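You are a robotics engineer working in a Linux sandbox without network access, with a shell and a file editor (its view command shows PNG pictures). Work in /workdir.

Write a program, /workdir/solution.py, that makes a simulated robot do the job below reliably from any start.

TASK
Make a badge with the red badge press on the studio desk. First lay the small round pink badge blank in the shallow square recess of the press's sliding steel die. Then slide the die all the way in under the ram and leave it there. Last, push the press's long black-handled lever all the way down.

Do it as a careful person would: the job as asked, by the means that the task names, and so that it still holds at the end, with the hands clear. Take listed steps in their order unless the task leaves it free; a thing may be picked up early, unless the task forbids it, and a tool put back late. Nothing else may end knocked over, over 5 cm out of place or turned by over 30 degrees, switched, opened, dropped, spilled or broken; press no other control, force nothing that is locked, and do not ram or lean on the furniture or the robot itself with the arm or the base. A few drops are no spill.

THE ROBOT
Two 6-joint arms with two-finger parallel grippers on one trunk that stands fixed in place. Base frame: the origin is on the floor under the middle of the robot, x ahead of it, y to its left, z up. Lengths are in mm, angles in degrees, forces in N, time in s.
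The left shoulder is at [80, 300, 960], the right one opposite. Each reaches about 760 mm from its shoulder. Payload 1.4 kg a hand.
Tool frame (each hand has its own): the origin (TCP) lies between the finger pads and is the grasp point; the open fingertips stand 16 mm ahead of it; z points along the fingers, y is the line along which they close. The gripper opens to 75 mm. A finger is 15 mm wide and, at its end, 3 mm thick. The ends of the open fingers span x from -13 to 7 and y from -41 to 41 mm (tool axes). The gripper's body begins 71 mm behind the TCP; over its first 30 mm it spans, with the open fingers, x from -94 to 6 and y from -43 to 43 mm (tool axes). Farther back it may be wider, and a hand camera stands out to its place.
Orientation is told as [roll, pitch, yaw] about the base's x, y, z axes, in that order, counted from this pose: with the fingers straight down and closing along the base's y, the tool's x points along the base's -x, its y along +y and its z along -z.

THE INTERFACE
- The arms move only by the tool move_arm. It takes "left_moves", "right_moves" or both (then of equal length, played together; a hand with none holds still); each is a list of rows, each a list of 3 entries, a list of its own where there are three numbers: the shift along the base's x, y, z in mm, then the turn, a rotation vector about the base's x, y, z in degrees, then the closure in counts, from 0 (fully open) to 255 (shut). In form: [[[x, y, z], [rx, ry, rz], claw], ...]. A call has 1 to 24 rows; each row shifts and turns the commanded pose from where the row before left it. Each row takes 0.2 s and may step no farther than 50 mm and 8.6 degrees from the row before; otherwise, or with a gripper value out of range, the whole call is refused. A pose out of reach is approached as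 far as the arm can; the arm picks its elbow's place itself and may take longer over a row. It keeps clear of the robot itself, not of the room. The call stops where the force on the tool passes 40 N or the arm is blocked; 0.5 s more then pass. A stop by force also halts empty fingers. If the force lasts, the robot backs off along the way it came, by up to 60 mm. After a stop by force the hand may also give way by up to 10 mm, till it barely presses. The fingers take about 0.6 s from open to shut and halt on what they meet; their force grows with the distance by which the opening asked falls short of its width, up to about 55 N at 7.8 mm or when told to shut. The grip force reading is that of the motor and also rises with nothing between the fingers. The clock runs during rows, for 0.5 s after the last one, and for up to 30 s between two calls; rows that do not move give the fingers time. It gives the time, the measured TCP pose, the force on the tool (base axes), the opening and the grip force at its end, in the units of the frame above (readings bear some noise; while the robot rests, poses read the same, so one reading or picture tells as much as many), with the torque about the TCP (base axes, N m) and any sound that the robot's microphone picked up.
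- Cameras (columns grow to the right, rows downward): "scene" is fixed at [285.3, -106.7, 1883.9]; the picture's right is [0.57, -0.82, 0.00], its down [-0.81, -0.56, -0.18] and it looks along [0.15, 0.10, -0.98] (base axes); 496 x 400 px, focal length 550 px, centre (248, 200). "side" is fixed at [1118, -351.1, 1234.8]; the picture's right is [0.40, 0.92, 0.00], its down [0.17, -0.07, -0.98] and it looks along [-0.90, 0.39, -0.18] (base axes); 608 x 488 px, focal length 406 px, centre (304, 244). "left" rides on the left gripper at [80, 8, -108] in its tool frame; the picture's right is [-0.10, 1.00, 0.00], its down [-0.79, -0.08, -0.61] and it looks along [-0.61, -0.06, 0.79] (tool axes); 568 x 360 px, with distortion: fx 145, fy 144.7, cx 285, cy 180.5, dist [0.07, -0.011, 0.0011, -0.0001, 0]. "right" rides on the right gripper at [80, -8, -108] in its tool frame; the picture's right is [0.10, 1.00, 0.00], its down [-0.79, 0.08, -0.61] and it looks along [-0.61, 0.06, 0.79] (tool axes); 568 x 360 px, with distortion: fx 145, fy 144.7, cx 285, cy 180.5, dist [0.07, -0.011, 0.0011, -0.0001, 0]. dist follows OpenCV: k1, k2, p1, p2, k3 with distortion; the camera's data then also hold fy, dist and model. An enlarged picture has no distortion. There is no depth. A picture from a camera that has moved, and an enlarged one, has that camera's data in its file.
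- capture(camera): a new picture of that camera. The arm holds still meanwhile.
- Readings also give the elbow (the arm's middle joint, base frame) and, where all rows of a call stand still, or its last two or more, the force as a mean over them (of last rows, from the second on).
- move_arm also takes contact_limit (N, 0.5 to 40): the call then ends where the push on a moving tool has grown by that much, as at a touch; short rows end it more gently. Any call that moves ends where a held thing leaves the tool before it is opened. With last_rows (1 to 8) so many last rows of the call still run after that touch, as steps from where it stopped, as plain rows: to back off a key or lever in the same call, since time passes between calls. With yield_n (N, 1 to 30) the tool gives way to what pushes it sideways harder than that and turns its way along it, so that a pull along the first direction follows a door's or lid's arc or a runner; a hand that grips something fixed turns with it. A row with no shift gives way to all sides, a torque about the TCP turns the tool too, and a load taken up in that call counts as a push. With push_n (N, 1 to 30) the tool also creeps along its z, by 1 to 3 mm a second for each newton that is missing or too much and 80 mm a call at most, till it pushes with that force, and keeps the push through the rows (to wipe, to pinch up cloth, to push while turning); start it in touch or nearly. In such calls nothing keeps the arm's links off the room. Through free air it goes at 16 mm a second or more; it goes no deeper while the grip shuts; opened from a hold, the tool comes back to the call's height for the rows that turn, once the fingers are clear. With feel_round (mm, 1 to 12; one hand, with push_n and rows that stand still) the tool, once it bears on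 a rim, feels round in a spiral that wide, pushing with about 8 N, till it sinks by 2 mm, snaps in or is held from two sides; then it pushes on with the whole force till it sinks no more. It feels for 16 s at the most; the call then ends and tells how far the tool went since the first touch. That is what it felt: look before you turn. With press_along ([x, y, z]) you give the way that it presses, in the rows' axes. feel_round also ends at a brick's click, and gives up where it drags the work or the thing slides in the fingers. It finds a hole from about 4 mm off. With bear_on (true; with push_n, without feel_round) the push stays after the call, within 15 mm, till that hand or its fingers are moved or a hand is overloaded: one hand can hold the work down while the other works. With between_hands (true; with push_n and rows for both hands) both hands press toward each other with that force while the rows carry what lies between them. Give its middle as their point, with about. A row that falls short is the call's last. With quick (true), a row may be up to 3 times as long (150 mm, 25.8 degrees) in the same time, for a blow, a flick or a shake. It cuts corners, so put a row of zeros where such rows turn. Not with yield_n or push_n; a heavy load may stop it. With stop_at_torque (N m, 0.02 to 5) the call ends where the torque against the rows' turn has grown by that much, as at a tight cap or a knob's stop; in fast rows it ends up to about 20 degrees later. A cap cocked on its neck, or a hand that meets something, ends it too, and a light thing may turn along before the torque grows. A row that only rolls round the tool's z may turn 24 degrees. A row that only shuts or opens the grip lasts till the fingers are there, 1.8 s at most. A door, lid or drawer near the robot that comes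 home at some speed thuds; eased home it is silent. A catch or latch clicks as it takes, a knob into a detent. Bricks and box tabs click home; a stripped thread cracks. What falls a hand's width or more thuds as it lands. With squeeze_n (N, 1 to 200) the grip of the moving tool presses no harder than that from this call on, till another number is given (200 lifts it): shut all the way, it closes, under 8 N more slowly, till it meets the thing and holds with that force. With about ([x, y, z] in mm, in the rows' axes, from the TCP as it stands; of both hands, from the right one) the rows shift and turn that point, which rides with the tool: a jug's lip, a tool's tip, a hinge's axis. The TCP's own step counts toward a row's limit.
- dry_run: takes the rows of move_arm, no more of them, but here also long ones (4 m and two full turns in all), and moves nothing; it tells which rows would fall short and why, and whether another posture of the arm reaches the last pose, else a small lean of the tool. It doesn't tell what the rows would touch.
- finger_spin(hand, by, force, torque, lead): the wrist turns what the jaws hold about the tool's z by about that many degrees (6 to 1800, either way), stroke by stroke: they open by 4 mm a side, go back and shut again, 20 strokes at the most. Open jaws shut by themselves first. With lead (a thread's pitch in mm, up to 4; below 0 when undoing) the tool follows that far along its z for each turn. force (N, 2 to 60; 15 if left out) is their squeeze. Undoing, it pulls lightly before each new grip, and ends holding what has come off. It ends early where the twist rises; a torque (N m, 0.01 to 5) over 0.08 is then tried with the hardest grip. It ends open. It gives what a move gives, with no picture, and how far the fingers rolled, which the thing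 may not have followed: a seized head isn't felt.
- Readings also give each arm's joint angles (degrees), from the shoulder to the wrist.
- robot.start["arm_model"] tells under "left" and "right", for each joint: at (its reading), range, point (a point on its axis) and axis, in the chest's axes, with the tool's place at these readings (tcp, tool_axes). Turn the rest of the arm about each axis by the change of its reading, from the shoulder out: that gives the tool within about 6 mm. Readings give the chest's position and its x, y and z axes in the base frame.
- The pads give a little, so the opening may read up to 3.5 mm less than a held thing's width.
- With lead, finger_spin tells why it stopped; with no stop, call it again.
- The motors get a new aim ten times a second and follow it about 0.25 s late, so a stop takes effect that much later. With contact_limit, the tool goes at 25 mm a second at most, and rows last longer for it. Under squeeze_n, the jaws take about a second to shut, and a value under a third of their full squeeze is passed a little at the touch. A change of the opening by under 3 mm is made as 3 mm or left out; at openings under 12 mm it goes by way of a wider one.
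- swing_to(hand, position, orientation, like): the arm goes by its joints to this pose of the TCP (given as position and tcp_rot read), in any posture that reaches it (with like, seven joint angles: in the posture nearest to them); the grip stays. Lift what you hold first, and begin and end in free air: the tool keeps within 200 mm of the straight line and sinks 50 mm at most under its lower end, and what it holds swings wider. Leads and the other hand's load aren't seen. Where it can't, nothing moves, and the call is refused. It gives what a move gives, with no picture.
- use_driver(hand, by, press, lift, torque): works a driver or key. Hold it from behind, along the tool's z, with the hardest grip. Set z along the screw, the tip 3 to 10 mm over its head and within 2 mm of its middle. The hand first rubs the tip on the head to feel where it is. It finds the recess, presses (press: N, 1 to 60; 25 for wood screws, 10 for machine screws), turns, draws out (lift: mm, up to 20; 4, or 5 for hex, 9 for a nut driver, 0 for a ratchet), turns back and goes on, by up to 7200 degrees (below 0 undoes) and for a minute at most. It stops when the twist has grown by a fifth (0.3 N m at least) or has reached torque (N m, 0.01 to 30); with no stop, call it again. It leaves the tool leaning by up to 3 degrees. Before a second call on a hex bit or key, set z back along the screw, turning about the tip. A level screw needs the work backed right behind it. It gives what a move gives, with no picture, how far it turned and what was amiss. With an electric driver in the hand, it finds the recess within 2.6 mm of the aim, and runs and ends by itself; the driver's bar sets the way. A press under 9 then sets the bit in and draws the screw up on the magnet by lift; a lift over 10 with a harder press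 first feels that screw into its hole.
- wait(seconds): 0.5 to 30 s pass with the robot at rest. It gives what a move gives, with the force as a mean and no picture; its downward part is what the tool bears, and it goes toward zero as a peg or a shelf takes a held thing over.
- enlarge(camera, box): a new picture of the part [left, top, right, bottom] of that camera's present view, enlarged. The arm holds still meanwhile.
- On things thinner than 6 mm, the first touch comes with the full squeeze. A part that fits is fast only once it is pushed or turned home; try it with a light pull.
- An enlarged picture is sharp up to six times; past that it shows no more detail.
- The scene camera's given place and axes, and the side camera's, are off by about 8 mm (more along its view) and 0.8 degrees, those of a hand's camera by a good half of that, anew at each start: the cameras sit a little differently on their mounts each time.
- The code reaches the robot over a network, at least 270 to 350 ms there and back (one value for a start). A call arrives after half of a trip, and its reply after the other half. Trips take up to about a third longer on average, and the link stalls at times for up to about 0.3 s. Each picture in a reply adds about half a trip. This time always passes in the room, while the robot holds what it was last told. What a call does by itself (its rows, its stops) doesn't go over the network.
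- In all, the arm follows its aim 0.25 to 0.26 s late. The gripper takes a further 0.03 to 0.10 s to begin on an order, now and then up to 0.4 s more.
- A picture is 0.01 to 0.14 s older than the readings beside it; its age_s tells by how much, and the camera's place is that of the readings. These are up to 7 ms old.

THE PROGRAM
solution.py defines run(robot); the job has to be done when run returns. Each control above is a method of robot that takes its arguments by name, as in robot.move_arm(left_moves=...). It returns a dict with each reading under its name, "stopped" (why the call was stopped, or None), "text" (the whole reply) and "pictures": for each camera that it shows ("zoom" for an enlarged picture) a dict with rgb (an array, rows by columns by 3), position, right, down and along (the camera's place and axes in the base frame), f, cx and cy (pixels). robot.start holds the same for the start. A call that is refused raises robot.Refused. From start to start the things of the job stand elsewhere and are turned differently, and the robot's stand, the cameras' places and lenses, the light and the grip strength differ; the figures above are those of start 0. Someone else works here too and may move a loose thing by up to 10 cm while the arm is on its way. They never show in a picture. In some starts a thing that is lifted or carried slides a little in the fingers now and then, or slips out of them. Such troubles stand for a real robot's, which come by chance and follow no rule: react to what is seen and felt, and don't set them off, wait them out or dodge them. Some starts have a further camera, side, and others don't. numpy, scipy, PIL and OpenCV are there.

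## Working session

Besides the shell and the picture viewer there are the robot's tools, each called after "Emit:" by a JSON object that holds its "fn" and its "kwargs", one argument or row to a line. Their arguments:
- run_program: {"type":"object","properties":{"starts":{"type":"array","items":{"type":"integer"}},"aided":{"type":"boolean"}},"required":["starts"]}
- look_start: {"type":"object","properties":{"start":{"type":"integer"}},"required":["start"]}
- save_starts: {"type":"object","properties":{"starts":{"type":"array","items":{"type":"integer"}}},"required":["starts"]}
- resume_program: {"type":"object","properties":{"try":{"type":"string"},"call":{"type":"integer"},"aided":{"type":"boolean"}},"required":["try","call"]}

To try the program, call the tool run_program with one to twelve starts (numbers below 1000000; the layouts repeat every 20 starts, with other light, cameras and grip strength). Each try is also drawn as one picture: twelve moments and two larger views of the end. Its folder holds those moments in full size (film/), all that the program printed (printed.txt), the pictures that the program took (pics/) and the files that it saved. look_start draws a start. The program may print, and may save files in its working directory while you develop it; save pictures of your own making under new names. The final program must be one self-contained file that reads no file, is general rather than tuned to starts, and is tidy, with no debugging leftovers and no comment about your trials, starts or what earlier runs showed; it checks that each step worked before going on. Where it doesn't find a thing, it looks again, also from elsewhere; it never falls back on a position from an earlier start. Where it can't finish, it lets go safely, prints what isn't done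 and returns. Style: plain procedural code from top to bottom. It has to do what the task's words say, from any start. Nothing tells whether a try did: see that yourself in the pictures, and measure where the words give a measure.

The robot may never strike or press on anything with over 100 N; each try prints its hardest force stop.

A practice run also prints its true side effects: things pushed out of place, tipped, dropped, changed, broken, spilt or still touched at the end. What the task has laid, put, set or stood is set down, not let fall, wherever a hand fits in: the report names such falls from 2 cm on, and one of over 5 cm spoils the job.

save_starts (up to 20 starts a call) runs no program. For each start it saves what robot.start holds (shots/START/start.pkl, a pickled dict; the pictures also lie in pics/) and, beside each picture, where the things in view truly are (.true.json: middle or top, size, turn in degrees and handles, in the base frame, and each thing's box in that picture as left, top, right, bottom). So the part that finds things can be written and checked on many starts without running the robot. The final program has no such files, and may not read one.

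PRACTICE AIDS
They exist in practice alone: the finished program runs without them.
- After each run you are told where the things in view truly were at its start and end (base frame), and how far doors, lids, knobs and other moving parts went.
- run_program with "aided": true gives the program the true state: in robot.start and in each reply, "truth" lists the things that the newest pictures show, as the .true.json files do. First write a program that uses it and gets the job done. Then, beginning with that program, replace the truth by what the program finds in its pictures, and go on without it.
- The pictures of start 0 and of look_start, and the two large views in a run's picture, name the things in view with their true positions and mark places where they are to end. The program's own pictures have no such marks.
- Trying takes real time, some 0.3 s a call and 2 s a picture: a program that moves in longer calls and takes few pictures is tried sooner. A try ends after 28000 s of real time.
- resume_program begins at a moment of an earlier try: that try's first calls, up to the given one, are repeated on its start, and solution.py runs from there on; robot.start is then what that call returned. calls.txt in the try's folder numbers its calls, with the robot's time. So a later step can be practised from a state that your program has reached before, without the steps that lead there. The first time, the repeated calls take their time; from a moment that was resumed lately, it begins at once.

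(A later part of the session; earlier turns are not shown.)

Emit:
{"fn": "run_program", "kwargs": {
  "starts": [2004,2007,2010,2012,2014,2015,2016,2017,2018,2019]
}}

```text
start 2004: the program ran to its end; ended at 180 s after 109 calls; force stops 0; side effects: none; picture: runs/069_start2004/film.png
truly, at the start (base frame, mm): badge blank middle [513.0, 114.0, 747.0], turned -107.0 degrees; badge press die cup top [537.0, -113.0, 782.0], turned -135.0 degrees; badge press die middle [534.0, -110.0, 774.0], slid to 0.0 (shut 0.0, open 115.0); badge press lever middle [593.0, -169.0, 1084.0], turned to -0.0 degrees (shut 0.0, open 55.0); plectrum middle [389.0, -162.0, 746.0], turned -135.0 degrees; badge press ram middle [619.0, -194.0, 845.0], slid to 0.0 (shut 0.0, open 29.0); badge press middle [594.0, -170.0, 840.0], turned -135.0 degrees; near monitor speaker middle [834.0, 244.0, 960.0], turned -14.0 degrees
truly, at the end (base frame, mm): badge blank middle [-22521.0, -58796.0, -99998.0], turned -150.0 degrees; badge press die cup top [619.0, -194.0, 782.0], turned -135.0 degrees; badge press die middle [615.0, -191.0, 774.0], slid to 115.0 (shut 0.0, open 115.0); badge press lever middle [593.0, -169.0, 1084.0], turned to -0.0 degrees (shut 0.0, open 55.0); badge press ram middle [619.0, -194.0, 845.0], slid to 0.0 (shut 0.0, open 29.0); plectrum middle [389.0, -162.0, 746.0], turned -135.0 degrees; badge press middle [594.0, -170.0, 840.0], turned -135.0 degrees; keyboard pitch wheel middle [787.0, -91.0, 804.0], turned to -0.0 degrees (shut -40.0, open 40.0); keyboard modulation wheel middle [802.0, -106.0, 804.0], turned to -0.0 degrees (shut -40.0, open 40.0); c two key middle [819.0, -129.0, 798.0], slid to -0.0 (shut 0.0, open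 9.0); d two key middle [832.0, -152.0, 798.0], slid to -0.0 (shut 0.0, open 9.0); c sharp two key middle [850.0, -116.0, 804.0], slid to -0.0 (shut 0.0, open 9.0); near monitor speaker middle [834.0, 244.0, 960.0], turned -14.0 degrees
truly, parts that move: badge press die slides from 0 (shut) to 115 (open) mm: 0 at the start, 0 to 115 on the way, 115 at the end; badge press lever turns from 0 (shut) to 55 (open) degrees: -0 at the start, -0 to 51.3 on the way, -0 at the end; badge press ram slides from 0 (shut) to 29 (open) mm: 0 at the start, 0 to 27 on the way, 0 at the end; keyboard pitch wheel turns from -40 (shut) to 40 (open) degrees: -0 at the start, -0 to -0 on the way, -0 at the end; keyboard modulation wheel turns from -40 (shut) to 40 (open) degrees: -0 at the start, -0 to -0 on the way, -0 at the end; c two key slides from 0 (shut) to 9 (open) mm: -0 at the start, -0 to -0 on the way, -0 at the end; d two key slides from 0 (shut) to 9 (open) mm: -0 at the start, -0 to -0 on the way, -0 at the end; c sharp two key slides from 0 (shut) to 9 (open) mm: -0 at the start, -0 to -0 on the way, -0 at the end
Done: the blank lies in the recess, the die is in and the lever has been all the way down.

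start 2007: the program ran to its end; ended at 177 s after 104 calls; force stops 0; side effects: none; picture: runs/069_start2007/film.png
truly, at the start (base frame, mm): badge blank middle [556.0, 105.0, 747.0], turned -167.0 degrees; badge press die cup top [467.0, -113.0, 782.0], turned -135.0 degrees; badge press die middle [463.0, -110.0, 774.0], slid to 0.0 (shut 0.0, open 115.0); badge press lever middle [522.0, -169.0, 1084.0], turned to -0.0 degrees (shut 0.0, open 55.0); badge press ram middle [548.0, -194.0, 845.0], slid to 0.0 (shut 0.0, open 29.0); badge press middle [523.0, -170.0, 840.0], turned -135.0 degrees; plectrum middle [319.0, -162.0, 746.0], turned -135.0 degrees; near monitor speaker middle [764.0, 244.0, 960.0], turned -14.0 degrees; speaker wedge middle [757.0, 218.0, 781.0], turned -14.0 degrees; keyboard pitch wheel middle [716.0, -91.0, 804.0], turned to -0.0 degrees (shut -40.0, open 40.0); keyboard modulation wheel middle [731.0, -106.0, 804.0], turned to -0.0 degrees (shut -40.0, open 40.0); c two key middle [748.0, -129.0, 798.0], slid to -0.0 (shut 0.0, open 9.0); d two key middle [761.0, -152.0, 798.0], slid to -0.0 (shut 0.0, open 9.0); e two key middle [784.0, -164.0, 798.0], slid to -0.0 (shut 0.0, open 9.0); f two key middle [798.0, -178.0, 798.0], slid to -0.0 (shut 0.0, open 9.0); c sharp two key middle [780.0, -116.0, 804.0], slid to -0.0 (shut 0.0, open 9.0)
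truly, at the end (base frame, mm): badge blank middle [-22592.0, -58796.0, -99998.0], turned 150.0 degrees; badge press die cup top [548.0, -194.0, 782.0], turned -135.0 degrees; badge press die middle [545.0, -191.0, 774.0], slid to 115.0 (shut 0.0, open 115.0); badge press lever middle [522.0, -169.0, 1084.0], turned to -0.0 degrees (shut 0.0, open 55.0); plectrum middle [319.0, -162.0, 746.0], turned -135.0 degrees; badge press ram middle [548.0, -194.0, 845.0], slid to 0.0 (shut 0.0, open 29.0); badge press middle [523.0, -170.0, 840.0], turned -135.0 degrees; keyboard pitch wheel middle [716.0, -91.0, 804.0], turned to -0.0 degrees (shut -40.0, open 40.0); keyboard modulation wheel middle [731.0, -106.0, 804.0], turned to -0.0 degrees (shut -40.0, open 40.0); c two key middle [748.0, -129.0, 798.0], slid to -0.0 (shut 0.0, open 9.0); d two key middle [761.0, -152.0, 798.0], slid to -0.0 (shut 0.0, open 9.0); near monitor speaker middle [764.0, 244.0, 960.0], turned -14.0 degrees; c sharp two key middle [780.0, -116.0, 804.0], slid to -0.0 (shut 0.0, open 9.0)
truly, parts that move: badge press die slides from 0 (shut) to 115 (open) mm: 0 at the start, 0 to 115 on the way, 115 at the end; badge press lever turns from 0 (shut) to 55 (open) degrees: -0 at the start, -0 to 51.3 on the way, -0 at the end; badge press ram slides from 0 (shut) to 29 (open) mm: 0 at the start, 0 to 27 on the way, 0 at the end; keyboard pitch wheel turns from -40 (shut) to 40 (open) degrees: -0 at the start, -0 to -0 on the way, -0 at the end; keyboard modulation wheel turns from -40 (shut) to 40 (open) degrees: -0 at the start, -0 to -0 on the way, -0 at the end; c two key slides from 0 (shut) to 9 (open) mm: -0 at the start, -0 to -0 on the way, -0 at the end; d two key slides from 0 (shut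) to 9 (open) mm: -0 at the start, -0 to -0 on the way, -0 at the end; e two key slides from 0 (shut) to 9 (open) mm: -0 at the start, -0 to -0 on the way, -0 at the end
Done: the blank lies in the recess, the die is in and the lever has been all the way down.

start 2010: the program ran to its end; ended at 172 s after 102 calls; force stops 0; side effects: none; picture: runs/069_start2010/film.png
truly, at the start (base frame, mm): badge blank middle [441.0, 123.0, 747.0], turned -159.0 degrees; badge press die cup top [502.0, -78.0, 782.0], turned -135.0 degrees; badge press die middle [499.0, -75.0, 774.0], slid to 0.0 (shut 0.0, open 115.0); badge press lever middle [558.0, -133.0, 1084.0], turned to -0.0 degrees (shut 0.0, open 55.0); plectrum middle [354.0, -126.0, 746.0], turned -135.0 degrees; badge press ram middle [583.0, -159.0, 845.0], slid to 0.0 (shut 0.0, open 29.0); badge press middle [559.0, -134.0, 840.0], turned -135.0 degrees; near monitor speaker middle [799.0, 279.0, 960.0], turned -14.0 degrees; speaker wedge middle [793.0, 254.0, 781.0], turned -14.0 degrees; keyboard pitch wheel middle [752.0, -56.0, 804.0], turned to -0.0 degrees (shut -40.0, open 40.0); keyboard modulation wheel middle [767.0, -71.0, 804.0], turned to -0.0 degrees (shut -40.0, open 40.0); c two key middle [784.0, -93.0, 798.0], slid to -0.0 (shut 0.0, open 9.0); d two key middle [796.0, -116.0, 798.0], slid to -0.0 (shut 0.0, open 9.0)
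truly, at the end (base frame, mm): badge blank middle [-22557.0, -58761.0, -99998.0], turned 159.0 degrees; badge press die cup top [583.0, -159.0, 782.0], turned -135.0 degrees; badge press die middle [580.0, -156.0, 774.0], slid to 115.0 (shut 0.0, open 115.0); badge press lever middle [558.0, -133.0, 1084.0], turned to -0.0 degrees (shut 0.0, open 55.0); badge press ram middle [583.0, -159.0, 845.0], slid to 0.0 (shut 0.0, open 29.0); plectrum middle [354.0, -126.0, 746.0], turned -135.0 degrees; badge press middle [559.0, -134.0, 840.0], turned -135.0 degrees; keyboard pitch wheel middle [752.0, -56.0, 804.0], turned to -0.0 degrees (shut -40.0, open 40.0); keyboard modulation wheel middle [767.0, -71.0, 804.0], turned to -0.0 degrees (shut -40.0, open 40.0); c two key middle [784.0, -93.0, 798.0], slid to -0.0 (shut 0.0, open 9.0); d two key middle [796.0, -116.0, 798.0], slid to -0.0 (shut 0.0, open 9.0); c sharp two key middle [815.0, -81.0, 804.0], slid to -0.0 (shut 0.0, open 9.0); near monitor speaker middle [799.0, 279.0, 960.0], turned -14.0 degrees
truly, parts that move: badge press die slides from 0 (shut) to 115 (open) mm: 0 at the start, 0 to 115 on the way, 115 at the end; badge press lever turns from 0 (shut) to 55 (open) degrees: -0 at the start, -0 to 51.3 on the way, -0 at the end; badge press ram slides from 0 (shut) to 29 (open) mm: 0 at the start, 0 to 27 on the way, 0 at the end; keyboard pitch wheel turns from -40 (shut) to 40 (open) degrees: -0 at the start, -0 to -0 on the way, -0 at the end; keyboard modulation wheel turns from -40 (shut) to 40 (open) degrees: -0 at the start, -0 to -0 on the way, -0 at the end; c two key slides from 0 (shut) to 9 (open) mm: -0 at the start, -0 to -0 on the way, -0 at the end; d two key slides from 0 (shut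) to 9 (open) mm: -0 at the start, -0 to -0 on the way, -0 at the end; c sharp two key slides from 0 (shut) to 9 (open) mm: -0 at the start, -0 to -0 on the way, -0 at the end
Done: the blank lies in the recess, the die is in and the lever has been all the way down.

start 2012: the program ran to its end; ended at 190 s after 114 calls; force stops 0; side effects: none; picture: runs/069_start2012/film.png
truly, at the start (base frame, mm): badge blank middle [562.0, 6.0, 747.0], turned -161.0 degrees; badge press die cup top [467.0, -113.0, 782.0], turned -135.0 degrees; badge press die middle [463.0, -110.0, 774.0], slid to 0.0 (shut 0.0, open 115.0); badge press lever middle [522.0, -169.0, 1084.0], turned to -0.0 degrees (shut 0.0, open 55.0); badge press ram middle [548.0, -194.0, 845.0], slid to 0.0 (shut 0.0, open 29.0); badge press middle [523.0, -170.0, 840.0], turned -135.0 degrees; plectrum middle [319.0, -162.0, 746.0], turned -135.0 degrees; near monitor speaker middle [764.0, 244.0, 960.0], turned -14.0 degrees; speaker wedge middle [757.0, 218.0, 781.0], turned -14.0 degrees; keyboard pitch wheel middle [716.0, -91.0, 804.0], turned to -0.0 degrees (shut -40.0, open 40.0); keyboard modulation wheel middle [731.0, -106.0, 804.0], turned to -0.0 degrees (shut -40.0, open 40.0); c two key middle [748.0, -129.0, 798.0], slid to -0.0 (shut 0.0, open 9.0); d two key middle [761.0, -152.0, 798.0], slid to -0.0 (shut 0.0, open 9.0); e two key middle [784.0, -164.0, 798.0], slid to -0.0 (shut 0.0, open 9.0); f two key middle [798.0, -178.0, 798.0], slid to -0.0 (shut 0.0, open 9.0); c sharp two key middle [780.0, -116.0, 804.0], slid to -0.0 (shut 0.0, open 9.0)
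truly, at the end (base frame, mm): badge blank middle [-22592.0, -58796.0, -99998.0], turned 161.0 degrees; badge press die cup top [547.0, -194.0, 782.0], turned -135.0 degrees; badge press die middle [544.0, -190.0, 774.0], slid to 115.0 (shut 0.0, open 115.0); badge press lever middle [522.0, -168.0, 1084.0], turned to -0.0 degrees (shut 0.0, open 55.0); badge press ram middle [547.0, -194.0, 845.0], slid to 0.0 (shut 0.0, open 29.0); plectrum middle [319.0, -162.0, 746.0], turned -135.0 degrees; badge press middle [523.0, -169.0, 840.0], turned -135.0 degrees; keyboard pitch wheel middle [716.0, -91.0, 804.0], turned to -0.0 degrees (shut -40.0, open 40.0); keyboard modulation wheel middle [731.0, -106.0, 804.0], turned to -0.0 degrees (shut -40.0, open 40.0); c two key middle [748.0, -129.0, 798.0], slid to -0.0 (shut 0.0, open 9.0); d two key middle [761.0, -152.0, 798.0], slid to -0.0 (shut 0.0, open 9.0); c sharp two key middle [780.0, -116.0, 804.0], slid to -0.0 (shut 0.0, open 9.0); near monitor speaker middle [764.0, 244.0, 960.0], turned -14.0 degrees
truly, parts that move: badge press die slides from 0 (shut) to 115 (open) mm: 0 at the start, 0 to 115 on the way, 115 at the end; badge press lever turns from 0 (shut) to 55 (open) degrees: -0 at the start, -0 to 51.3 on the way, -0 at the end; badge press ram slides from 0 (shut) to 29 (open) mm: 0 at the start, 0 to 27 on the way, 0 at the end; keyboard pitch wheel turns from -40 (shut) to 40 (open) degrees: -0 at the start, -0 to -0 on the way, -0 at the end; keyboard modulation wheel turns from -40 (shut) to 40 (open) degrees: -0 at the start, -0 to -0 on the way, -0 at the end; c two key slides from 0 (shut) to 9 (open) mm: -0 at the start, -0 to -0 on the way, -0 at the end; d two key slides from 0 (shut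) to 9 (open) mm: -0 at the start, -0 to -0 on the way, -0 at the end; e two key slides from 0 (shut) to 9 (open) mm: -0 at the start, -0 to -0 on the way, -0 at the end
Done: the blank lies in the recess, the die is in and the lever has been all the way down.

start 2014: the program ran to its end; ended at 221 s after 134 calls; force stops 0; side effects: none; picture: runs/069_start2014/film.png
truly, at the start (base frame, mm): badge blank middle [438.0, 146.0, 747.0], turned 114.0 degrees; badge press die cup top [467.0, -42.0, 782.0], turned -135.0 degrees; badge press die middle [463.0, -39.0, 774.0], slid to 0.0 (shut 0.0, open 115.0); badge press lever middle [522.0, -98.0, 1084.0], turned to -0.0 degrees (shut 0.0, open 55.0); badge press ram middle [548.0, -124.0, 845.0], slid to 0.0 (shut 0.0, open 29.0); badge press middle [523.0, -99.0, 840.0], turned -135.0 degrees; plectrum middle [319.0, -91.0, 746.0], turned -135.0 degrees; speaker wedge middle [757.0, 289.0, 781.0], turned -14.0 degrees; near monitor speaker middle [764.0, 315.0, 960.0], turned -14.0 degrees; keyboard pitch wheel middle [716.0, -21.0, 804.0], turned to -0.0 degrees (shut -40.0, open 40.0); d two key middle [761.0, -81.0, 798.0], slid to -0.0 (shut 0.0, open 9.0); keyboard modulation wheel middle [731.0, -35.0, 804.0], turned to -0.0 degrees (shut -40.0, open 40.0); c two key middle [748.0, -58.0, 798.0], slid to -0.0 (shut 0.0, open 9.0); e two key middle [784.0, -93.0, 798.0], slid to -0.0 (shut 0.0, open 9.0)
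truly, at the end (base frame, mm): badge blank middle [-22592.0, -58725.0, -99998.0], turned 51.0 degrees; badge press die cup top [548.0, -124.0, 782.0], turned -135.0 degrees; badge press die middle [545.0, -120.0, 774.0], slid to 115.0 (shut 0.0, open 115.0); badge press lever middle [522.0, -98.0, 1084.0], turned to -0.0 degrees (shut 0.0, open 55.0); badge press ram middle [548.0, -124.0, 845.0], slid to 0.0 (shut 0.0, open 29.0); plectrum middle [319.0, -91.0, 746.0], turned -135.0 degrees; badge press middle [523.0, -99.0, 840.0], turned -135.0 degrees; keyboard pitch wheel middle [716.0, -21.0, 804.0], turned to -0.0 degrees (shut -40.0, open 40.0); keyboard modulation wheel middle [731.0, -35.0, 804.0], turned to -0.0 degrees (shut -40.0, open 40.0); c two key middle [748.0, -58.0, 798.0], slid to -0.0 (shut 0.0, open 9.0); d two key middle [761.0, -81.0, 798.0], slid to -0.0 (shut 0.0, open 9.0); near monitor speaker middle [764.0, 315.0, 960.0], turned -14.0 degrees; c sharp two key middle [780.0, -46.0, 804.0], slid to -0.0 (shut 0.0, open 9.0)
truly, parts that move: badge press die slides from 0 (shut) to 115 (open) mm: 0 at the start, 0 to 115 on the way, 115 at the end; badge press lever turns from 0 (shut) to 55 (open) degrees: -0 at the start, -0 to 51.3 on the way, -0 at the end; badge press ram slides from 0 (shut) to 29 (open) mm: 0 at the start, 0 to 27 on the way, 0 at the end; keyboard pitch wheel turns from -40 (shut) to 40 (open) degrees: -0 at the start, -0 to -0 on the way, -0 at the end; d two key slides from 0 (shut) to 9 (open) mm: -0 at the start, -0 to -0 on the way, -0 at the end; keyboard modulation wheel turns from -40 (shut) to 40 (open) degrees: -0 at the start, -0 to -0 on the way, -0 at the end; c two key slides from 0 (shut) to 9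 (open) mm: -0 at the start, -0 to -0 on the way, -0 at the end; e two key slides from 0 (shut) to 9 (open) mm: -0 at the start, -0 to -0 on the way, -0 at the end
Done: the blank lies in the recess, the die is in and the lever has been all the way down.

start 2015: the program ran to its end; ended at 200 s after 116 calls; force stops 0; side effects: none; picture: runs/069_start2015/film.png
truly, at the start (base frame, mm): badge blank middle [623.0, 152.0, 747.0], turned -138.0 degrees; badge press die cup top [573.0, -78.0, 782.0], turned -135.0 degrees; badge press die middle [570.0, -75.0, 774.0], slid to 0.0 (shut 0.0, open 115.0); badge press lever middle [628.0, -133.0, 1084.0], turned to -0.0 degrees (shut 0.0, open 55.0); plectrum middle [425.0, -126.0, 746.0], turned -135.0 degrees; badge press ram middle [654.0, -159.0, 845.0], slid to 0.0 (shut 0.0, open 29.0); badge press middle [629.0, -134.0, 840.0], turned -135.0 degrees
truly, at the end (base frame, mm): badge blank middle [-22486.0, -58761.0, -99998.0], turned 171.0 degrees; badge press die cup top [654.0, -159.0, 782.0], turned -135.0 degrees; badge press die middle [651.0, -156.0, 774.0], slid to 115.0 (shut 0.0, open 115.0); badge press lever middle [629.0, -133.0, 1084.0], turned to -0.0 degrees (shut 0.0, open 55.0); badge press ram middle [654.0, -159.0, 845.0], slid to 0.0 (shut 0.0, open 29.0); plectrum middle [425.0, -126.0, 746.0], turned -135.0 degrees; badge press middle [629.0, -134.0, 840.0], turned -135.0 degrees; keyboard pitch wheel middle [822.0, -56.0, 804.0], turned to -0.0 degrees (shut -40.0, open 40.0); keyboard modulation wheel middle [837.0, -71.0, 804.0], turned to -0.0 degrees (shut -40.0, open 40.0); c two key middle [855.0, -93.0, 798.0], slid to -0.0 (shut 0.0, open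 9.0); d two key middle [867.0, -116.0, 798.0], slid to -0.0 (shut 0.0, open 9.0); c sharp two key middle [886.0, -81.0, 804.0], slid to -0.0 (shut 0.0, open 9.0); near monitor speaker middle [870.0, 279.0, 960.0], turned -14.0 degrees; d sharp two key middle [902.0, -98.0, 804.0], slid to -0.0 (shut 0.0, open 9.0); e two key middle [890.0, -129.0, 798.0], slid to -0.0 (shut 0.0, open 9.0)
truly, parts that move: badge press die slides from 0 (shut) to 115 (open) mm: 0 at the start, 0 to 115 on the way, 115 at the end; badge press lever turns from 0 (shut) to 55 (open) degrees: -0 at the start, -0 to 51.3 on the way, -0 at the end; badge press ram slides from 0 (shut) to 29 (open) mm: 0 at the start, 0 to 27 on the way, 0 at the end; keyboard pitch wheel turns from -40 (shut) to 40 (open) degrees: -0 at the start, -0 to -0 on the way, -0 at the end; keyboard modulation wheel turns from -40 (shut) to 40 (open) degrees: -0 at the start, -0 to -0 on the way, -0 at the end; c two key slides from 0 (shut) to 9 (open) mm: -0 at the start, -0 to -0 on the way, -0 at the end; d two key slides from 0 (shut) to 9 (open) mm: -0 at the start, -0 to -0 on the way, -0 at the end; c sharp two key slides from 0 (shut) to 9 (open) mm: -0 at the start, -0 to -0 on the way, -0 at the end
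Done: the blank lies in the recess, the die is in and the lever has been all the way down.

start 2016: the program ran to its end; ended at 194 s after 115 calls; force stops 0; side effects: none; picture: runs/069_start2016/film.png
truly, at the start (base frame, mm): badge blank middle [545.0, 176.0, 747.0], turned 4.0 degrees; badge press die cup top [502.0, -78.0, 782.0], turned -135.0 degrees; badge press die middle [499.0, -75.0, 774.0], slid to 0.0 (shut 0.0, open 115.0); badge press lever middle [558.0, -133.0, 1084.0], turned to -0.0 degrees (shut 0.0, open 55.0); plectrum middle [354.0, -126.0, 746.0], turned -135.0 degrees; badge press ram middle [583.0, -159.0, 845.0], slid to 0.0 (shut 0.0, open 29.0); badge press middle [559.0, -134.0, 840.0], turned -135.0 degrees; near monitor speaker middle [799.0, 279.0, 960.0], turned -14.0 degrees; speaker wedge middle [793.0, 254.0, 781.0], turned -14.0 degrees; space bar middle [768.0, -474.0, 764.0], slid to -0.0 (shut 0.0, open 2.0); keyboard pitch wheel middle [752.0, -56.0, 804.0], turned to -0.0 degrees (shut -40.0, open 40.0); keyboard modulation wheel middle [767.0, -71.0, 804.0], turned to -0.0 degrees (shut -40.0, open 40.0); c two key middle [784.0, -93.0, 798.0], slid to -0.0 (shut 0.0, open 9.0); d two key middle [796.0, -116.0, 798.0], slid to -0.0 (shut 0.0, open 9.0)
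truly, at the end (base frame, mm): badge blank middle [-22557.0, -58761.0, -99998.0], turned -49.0 degrees; badge press die cup top [583.0, -159.0, 782.0], turned -135.0 degrees; badge press die middle [580.0, -156.0, 774.0], slid to 115.0 (shut 0.0, open 115.0); badge press lever middle [558.0, -133.0, 1084.0], turned to -0.0 degrees (shut 0.0, open 55.0); badge press ram middle [583.0, -159.0, 845.0], slid to 0.0 (shut 0.0, open 29.0); plectrum middle [354.0, -126.0, 746.0], turned -135.0 degrees; badge press middle [559.0, -134.0, 840.0], turned -135.0 degrees; keyboard pitch wheel middle [752.0, -56.0, 804.0], turned to -0.0 degrees (shut -40.0, open 40.0); keyboard modulation wheel middle [767.0, -71.0, 804.0], turned to -0.0 degrees (shut -40.0, open 40.0); c two key middle [784.0, -93.0, 798.0], slid to -0.0 (shut 0.0, open 9.0); d two key middle [796.0, -116.0, 798.0], slid to -0.0 (shut 0.0, open 9.0); c sharp two key middle [815.0, -81.0, 804.0], slid to -0.0 (shut 0.0, open 9.0); near monitor speaker middle [799.0, 279.0, 960.0], turned -14.0 degrees
truly, parts that move: badge press die slides from 0 (shut) to 115 (open) mm: 0 at the start, 0 to 115 on the way, 115 at the end; badge press lever turns from 0 (shut) to 55 (open) degrees: -0 at the start, -0 to 51.3 on the way, -0 at the end; badge press ram slides from 0 (shut) to 29 (open) mm: 0 at the start, 0 to 27 on the way, 0 at the end; space bar slides from 0 (shut) to 2 (open) mm: -0 at the start, -0 to -0 on the way, -0 at the end; keyboard pitch wheel turns from -40 (shut) to 40 (open) degrees: -0 at the start, -0 to -0 on the way, -0 at the end; keyboard modulation wheel turns from -40 (shut) to 40 (open) degrees: -0 at the start, -0 to -0 on the way, -0 at the end; c two key slides from 0 (shut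) to 9 (open) mm: -0 at the start, -0 to -0 on the way, -0 at the end; d two key slides from 0 (shut) to 9 (open) mm: -0 at the start, -0 to -0 on the way, -0 at the end
Done: the blank lies in the recess, the die is in and the lever has been all the way down.

start 2017: the program ran to its end; ended at 184 s after 112 calls; force stops 0; side effects: none; picture: runs/069_start2017/film.png
truly, at the start (base frame, mm): badge blank middle [605.0, 119.0, 747.0], turned -177.0 degrees; badge press die cup top [573.0, -78.0, 782.0], turned -135.0 degrees; badge press die middle [570.0, -75.0, 774.0], slid to 0.0 (shut 0.0, open 115.0); badge press lever middle [628.0, -133.0, 1084.0], turned to -0.0 degrees (shut 0.0, open 55.0); plectrum middle [425.0, -126.0, 746.0], turned -135.0 degrees; badge press ram middle [654.0, -159.0, 845.0], slid to 0.0 (shut 0.0, open 29.0); badge press middle [629.0, -134.0, 840.0], turned -135.0 degrees
truly, at the end (base frame, mm): badge blank middle [-22486.0, -58761.0, -99998.0], turned 136.0 degrees; badge press die cup top [654.0, -159.0, 782.0], turned -135.0 degrees; badge press die middle [651.0, -156.0, 774.0], slid to 115.0 (shut 0.0, open 115.0); badge press lever middle [628.0, -133.0, 1084.0], turned to -0.0 degrees (shut 0.0, open 55.0); badge press ram middle [654.0, -159.0, 845.0], slid to 0.0 (shut 0.0, open 29.0); plectrum middle [425.0, -126.0, 746.0], turned -135.0 degrees; badge press middle [629.0, -134.0, 840.0], turned -135.0 degrees; keyboard pitch wheel middle [822.0, -56.0, 804.0], turned to -0.0 degrees (shut -40.0, open 40.0); keyboard modulation wheel middle [837.0, -71.0, 804.0], turned to -0.0 degrees (shut -40.0, open 40.0); c two key middle [855.0, -93.0, 798.0], slid to -0.0 (shut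 0.0, open 9.0); d two key middle [867.0, -116.0, 798.0], slid to -0.0 (shut 0.0, open 9.0); c sharp two key middle [886.0, -81.0, 804.0], slid to -0.0 (shut 0.0, open 9.0); near monitor speaker middle [870.0, 279.0, 960.0], turned -14.0 degrees; d sharp two key middle [902.0, -98.0, 804.0], slid to -0.0 (shut 0.0, open 9.0); e two key middle [890.0, -129.0, 798.0], slid to -0.0 (shut 0.0, open 9.0)
truly, parts that move: badge press die slides from 0 (shut) to 115 (open) mm: 0 at the start, 0 to 115 on the way, 115 at the end; badge press lever turns from 0 (shut) to 55 (open) degrees: -0 at the start, -0 to 51.3 on the way, -0 at the end; badge press ram slides from 0 (shut) to 29 (open) mm: 0 at the start, 0 to 27 on the way, 0 at the end; keyboard pitch wheel turns from -40 (shut) to 40 (open) degrees: -0 at the start, -0 to -0 on the way, -0 at the end; keyboard modulation wheel turns from -40 (shut) to 40 (open) degrees: -0 at the start, -0 to -0 on the way, -0 at the end; c two key slides from 0 (shut) to 9 (open) mm: -0 at the start, -0 to -0 on the way, -0 at the end; d two key slides from 0 (shut) to 9 (open) mm: -0 at the start, -0 to -0 on the way, -0 at the end; c sharp two key slides from 0 (shut) to 9 (open) mm: -0 at the start, -0 to -0 on the way, -0 at the end
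Done: the blank lies in the recess, the die is in and the lever has been all the way down.

start 2018: the program ran to its end; ended at 201 s after 121 calls; force stops 0; side effects: none; picture: runs/069_start2018/film.png
truly, at the start (base frame, mm): badge blank middle [591.0, 123.0, 747.0], turned -124.0 degrees; badge press die cup top [573.0, -78.0, 782.0], turned -135.0 degrees; badge press die middle [570.0, -75.0, 774.0], slid to 0.0 (shut 0.0, open 115.0); badge press lever middle [628.0, -133.0, 1084.0], turned to -0.0 degrees (shut 0.0, open 55.0); plectrum middle [425.0, -126.0, 746.0], turned -135.0 degrees; badge press ram middle [654.0, -159.0, 845.0], slid to 0.0 (shut 0.0, open 29.0); badge press middle [629.0, -134.0, 840.0], turned -135.0 degrees
truly, at the end (base frame, mm): badge blank middle [-22486.0, -58761.0, -99998.0], turned -170.0 degrees; badge press die cup top [654.0, -159.0, 782.0], turned -135.0 degrees; badge press die middle [651.0, -156.0, 774.0], slid to 115.0 (shut 0.0, open 115.0); badge press lever middle [628.0, -133.0, 1084.0], turned to -0.0 degrees (shut 0.0, open 55.0); badge press ram middle [654.0, -159.0, 845.0], slid to 0.0 (shut 0.0, open 29.0); plectrum middle [425.0, -126.0, 746.0], turned -135.0 degrees; badge press middle [629.0, -134.0, 840.0], turned -135.0 degrees; keyboard pitch wheel middle [822.0, -56.0, 804.0], turned to -0.0 degrees (shut -40.0, open 40.0); keyboard modulation wheel middle [837.0, -71.0, 804.0], turned to -0.0 degrees (shut -40.0, open 40.0); c two key middle [855.0, -93.0, 798.0], slid to -0.0 (shut 0.0, open 9.0); d two key middle [867.0, -116.0, 798.0], slid to -0.0 (shut 0.0, open 9.0); c sharp two key middle [886.0, -81.0, 804.0], slid to -0.0 (shut 0.0, open 9.0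); near monitor speaker middle [870.0, 279.0, 960.0], turned -14.0 degrees; d sharp two key middle [902.0, -98.0, 804.0], slid to -0.0 (shut 0.0, open 9.0); e two key middle [890.0, -129.0, 798.0], slid to -0.0 (shut 0.0, open 9.0)
truly, parts that move: badge press die slides from 0 (shut) to 115 (open) mm: 0 at the start, 0 to 115 on the way, 115 at the end; badge press lever turns from 0 (shut) to 55 (open) degrees: -0 at the start, -0 to 51.3 on the way, -0 at the end; badge press ram slides from 0 (shut) to 29 (open) mm: 0 at the start, 0 to 27 on the way, 0 at the end; keyboard pitch wheel turns from -40 (shut) to 40 (open) degrees: -0 at the start, -0 to -0 on the way, -0 at the end; keyboard modulation wheel turns from -40 (shut) to 40 (open) degrees: -0 at the start, -0 to -0 on the way, -0 at the end; c two key slides from 0 (shut) to 9 (open) mm: -0 at the start, -0 to -0 on the way, -0 at the end; d two key slides from 0 (shut) to 9 (open) mm: -0 at the start, -0 to -0 on the way, -0 at the end; c sharp two key slides from 0 (shut) to 9 (open) mm: -0 at the start, -0 to -0 on the way, -0 at the end
Done: the blank lies in the recess, the die is in and the lever has been all the way down.

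start 2019: the program ran to its end; ended at 200 s after 122 calls; force stops 0; side effects: none; picture: runs/069_start2019/film.png
truly, at the start (base frame, mm): badge blank middle [491.0, 123.0, 747.0], turned 142.0 degrees; badge press die cup top [467.0, -42.0, 782.0], turned -135.0 degrees; badge press die middle [463.0, -39.0, 774.0], slid to 0.0 (shut 0.0, open 115.0); badge press lever middle [522.0, -98.0, 1084.0], turned to -0.0 degrees (shut 0.0, open 55.0); badge press ram middle [548.0, -124.0, 845.0], slid to 0.0 (shut 0.0, open 29.0); badge press middle [523.0, -99.0, 840.0], turned -135.0 degrees; plectrum middle [319.0, -91.0, 746.0], turned -135.0 degrees; near monitor speaker middle [764.0, 315.0, 960.0], turned -14.0 degrees; speaker wedge middle [757.0, 289.0, 781.0], turned -14.0 degrees; keyboard pitch wheel middle [716.0, -21.0, 804.0], turned to -0.0 degrees (shut -40.0, open 40.0); d two key middle [761.0, -81.0, 798.0], slid to -0.0 (shut 0.0, open 9.0); keyboard modulation wheel middle [731.0, -35.0, 804.0], turned to -0.0 degrees (shut -40.0, open 40.0); c two key middle [748.0, -58.0, 798.0], slid to -0.0 (shut 0.0, open 9.0); e two key middle [784.0, -93.0, 798.0], slid to -0.0 (shut 0.0, open 9.0)
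truly, at the end (base frame, mm): badge blank middle [-22592.0, -58725.0, -99998.0], turned 100.0 degrees; badge press die cup top [547.0, -122.0, 782.0], turned -135.0 degrees; badge press die middle [543.0, -119.0, 774.0], slid to 115.0 (shut 0.0, open 115.0); badge press lever middle [521.0, -97.0, 1084.0], turned to -0.0 degrees (shut 0.0, open 55.0); badge press ram middle [547.0, -122.0, 845.0], slid to 0.0 (shut 0.0, open 29.0); plectrum middle [319.0, -91.0, 746.0], turned -135.0 degrees; badge press middle [522.0, -98.0, 840.0], turned -135.0 degrees; keyboard pitch wheel middle [716.0, -21.0, 804.0], turned to -0.0 degrees (shut -40.0, open 40.0); keyboard modulation wheel middle [731.0, -35.0, 804.0], turned to -0.0 degrees (shut -40.0, open 40.0); c two key middle [748.0, -58.0, 798.0], slid to -0.0 (shut 0.0, open 9.0); d two key middle [761.0, -81.0, 798.0], slid to -0.0 (shut 0.0, open 9.0); near monitor speaker middle [764.0, 315.0, 960.0], turned -14.0 degrees; c sharp two key middle [780.0, -46.0, 804.0], slid to -0.0 (shut 0.0, open 9.0)
truly, parts that move: badge press die slides from 0 (shut) to 115 (open) mm: 0 at the start, 0 to 115 on the way, 115 at the end; badge press lever turns from 0 (shut) to 55 (open) degrees: -0 at the start, -0 to 51.3 on the way, -0 at the end; badge press ram slides from 0 (shut) to 29 (open) mm: 0 at the start, 0 to 27 on the way, 0 at the end; keyboard pitch wheel turns from -40 (shut) to 40 (open) degrees: -0 at the start, -0 to -0 on the way, -0 at the end; d two key slides from 0 (shut) to 9 (open) mm: -0 at the start, -0 to -0 on the way, -0 at the end; keyboard modulation wheel turns from -40 (shut) to 40 (open) degrees: -0 at the start, -0 to -0 on the way, -0 at the end; c two key slides from 0 (shut) to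 9 (open) mm: -0 at the start, -0 to -0 on the way, -0 at the end; e two key slides from 0 (shut) to 9 (open) mm: -0 at the start, -0 to -0 on the way, -0 at the end
Done: the blank lies in the recess, the die is in and the lever has been all the way down.
```

```bash
cd /workdir && cmp solution.py final_v2.py && cmp solution.py runs/069_start2019/solution.py && echo SAME; for r in runs/068_* runs/069_*; do echo "${r#runs/} calls $(wc -l < $r/calls.txt) captures at: $(grep capture $r/calls.txt | awk '{printf "#%s(%ss) ",$1,$2}')"; done
```

```text
SAME
068_start2000 calls 113 captures at: #1(0.2s) #3(5.9s) #22(33.0s) 
068_start2001 calls 94 captures at: #1(0.2s) #3(6.2s) 
068_start2002 calls 120 captures at: #1(0.2s) #2(4.1s) 
068_start2003 calls 99 captures at: #1(0.2s) #3(5.3s) 
068_start2005 calls 120 captures at: #1(0.2s) #3(5.9s) 
068_start2006 calls 137 captures at: #1(0.2s) #3(6.3s) #38(53.2s) 
068_start2008 calls 124 captures at: #1(0.2s) #3(5.9s) 
068_start2009 calls 136 captures at: #1(0.2s) #3(5.2s) #37(51.6s) 
068_start2011 calls 110 captures at: #1(0.2s) #3(5.7s) 
068_start2013 calls 107 captures at: #1(0.2s) #3(6.2s) 
069_start2004 calls 109 captures at: #1(0.2s) #3(5.9s) 
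069_start2007 calls 104 captures at: #1(0.2s) #3(6.1s) 
069_start2010 calls 102 captures at: #1(0.2s) #3(6.2s) 
069_start2012 calls 114 captures at: #1(0.2s) #3(6.0s) 
069_start2014 calls 134 captures at: #1(0.2s) #3(6.3s) #32(50.7s) 
069_start2015 calls 116 captures at: #1(0.2s) #3(6.5s) 
069_start2016 calls 115 captures at: #1(0.2s) #3(5.8s) 
069_start2017 calls 112 captures at: #1(0.2s) #3(5.9s) 
069_start2018 calls 121 captures at: #1(0.3s) #3(5.8s) 
069_start2019 calls 122 captures at: #1(0.2s) #3(6.2s) 
```

View /workdir/runs/069_start2014/film.png

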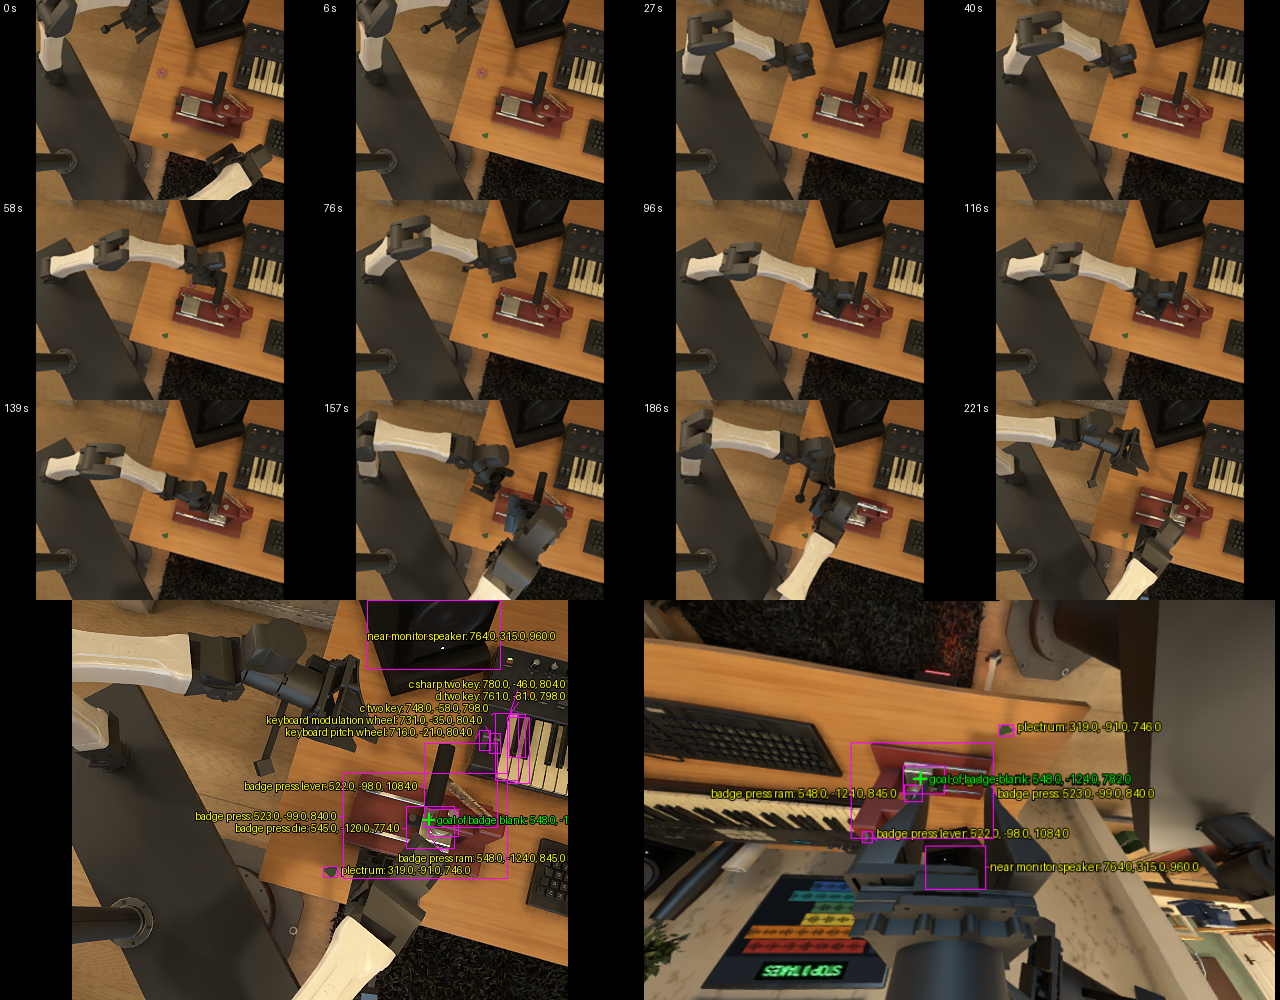

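```bash
cd /workdir && cmp solution.py final_v2.py && echo same && wc -l solution.py && ls runs | tail -25 && cat mont.py && for s in 068_start2000 068_start2006 068_start2009 069_start2014; do echo == $s; ls runs/$s/pics | grep png | tr '\n' ' '; echo; cat runs/$s/printed.txt; done
```

```text
same
1337 solution.py
067_start509
067_start510
067_start511
067_start513
067_start517
068_start2000
068_start2001
068_start2002
068_start2003
068_start2005
068_start2006
068_start2008
068_start2009
068_start2011
068_start2013
069_start2004
069_start2007
069_start2010
069_start2012
069_start2014
069_start2015
069_start2016
069_start2017
069_start2018
069_start2019
import sys
from PIL import Image, ImageDraw
run, out, names = sys.argv[1], sys.argv[2], sys.argv[3:]
import glob
W,H=426,270
cols=3
ims=[]
for n in names:
    f=glob.glob(f'runs/{run}/pics/{n}_*.png')[0]
    im=Image.open(f).convert('RGB').resize((W,H))
    ImageDraw.Draw(im).text((4,4),f.split('/')[-1],fill=(255,255,0))
    ims.append(im)
rows=(len(ims)+cols-1)//cols
M=Image.new('RGB',(cols*W,rows*H))
for i,im in enumerate(ims): M.paste(im,((i%cols)*W,(i//cols)*H))
M.save(out)
== 068_start2000
000_left.png 000_right.png 000_scene.png 000_side.png 001_scene.png 004_scene.png 005_zoom.png 007_zoom.png 012_zoom.png 015_zoom.png 018_zoom.png 023_zoom.png 027_left.png 028_zoom.png 033_zoom.png 037_zoom.png 039_zoom.png 047_zoom.png 051_zoom.png 052_zoom.png 054_zoom.png 055_zoom.png 058_zoom.png 059_zoom.png 062_zoom.png 063_zoom.png 068_zoom.png 069_zoom.png 094_zoom.png 098_zoom.png 106_zoom.png 
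Done: the blank lies in the recess, the die is in and the lever has been all the way down.
== 068_start2006
000_left.png 000_right.png 000_scene.png 000_side.png 001_scene.png 004_scene.png 005_zoom.png 007_zoom.png 012_zoom.png 015_zoom.png 020_zoom.png 022_zoom.png 029_zoom.png 032_zoom.png 037_zoom.png 039_zoom.png 045_zoom.png 046_left.png 047_zoom.png 053_zoom.png 057_zoom.png 060_zoom.png 066_zoom.png 071_zoom.png 072_zoom.png 075_zoom.png 076_zoom.png 078_zoom.png 079_zoom.png 082_zoom.png 083_zoom.png 086_zoom.png 087_zoom.png 089_zoom.png 090_zoom.png 095_zoom.png 096_zoom.png 121_zoom.png 125_zoom.png 132_zoom.png 
Done: the blank lies in the recess, the die is in and the lever has been all the way down.
== 068_start2009
000_left.png 000_right.png 000_scene.png 000_side.png 001_scene.png 003_scene.png 004_zoom.png 006_zoom.png 011_zoom.png 014_zoom.png 019_zoom.png 021_zoom.png 028_zoom.png 031_zoom.png 037_zoom.png 041_zoom.png 044_left.png 045_zoom.png 050_zoom.png 055_zoom.png 058_zoom.png 060_zoom.png 066_zoom.png 072_zoom.png 073_zoom.png 075_zoom.png 076_zoom.png 079_zoom.png 080_zoom.png 083_zoom.png 084_zoom.png 086_zoom.png 087_zoom.png 092_zoom.png 093_zoom.png 118_zoom.png 124_zoom.png 131_zoom.png 
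Done: the blank lies in the recess, the die is in and the lever has been all the way down.
== 069_start2014
000_left.png 000_right.png 000_scene.png 000_side.png 001_scene.png 004_scene.png 005_zoom.png 007_zoom.png 012_zoom.png 015_zoom.png 019_zoom.png 023_zoom.png 026_zoom.png 032_zoom.png 039_left.png 040_zoom.png 043_zoom.png 044_zoom.png 058_zoom.png 062_zoom.png 065_zoom.png 071_zoom.png 076_zoom.png 077_zoom.png 079_zoom.png 080_zoom.png 083_zoom.png 084_zoom.png 087_zoom.png 088_zoom.png 090_zoom.png 091_zoom.png 096_zoom.png 097_zoom.png 120_zoom.png 125_zoom.png 132_zoom.png 
Done: the blank lies in the recess, the die is in and the lever has been all the way down.
```

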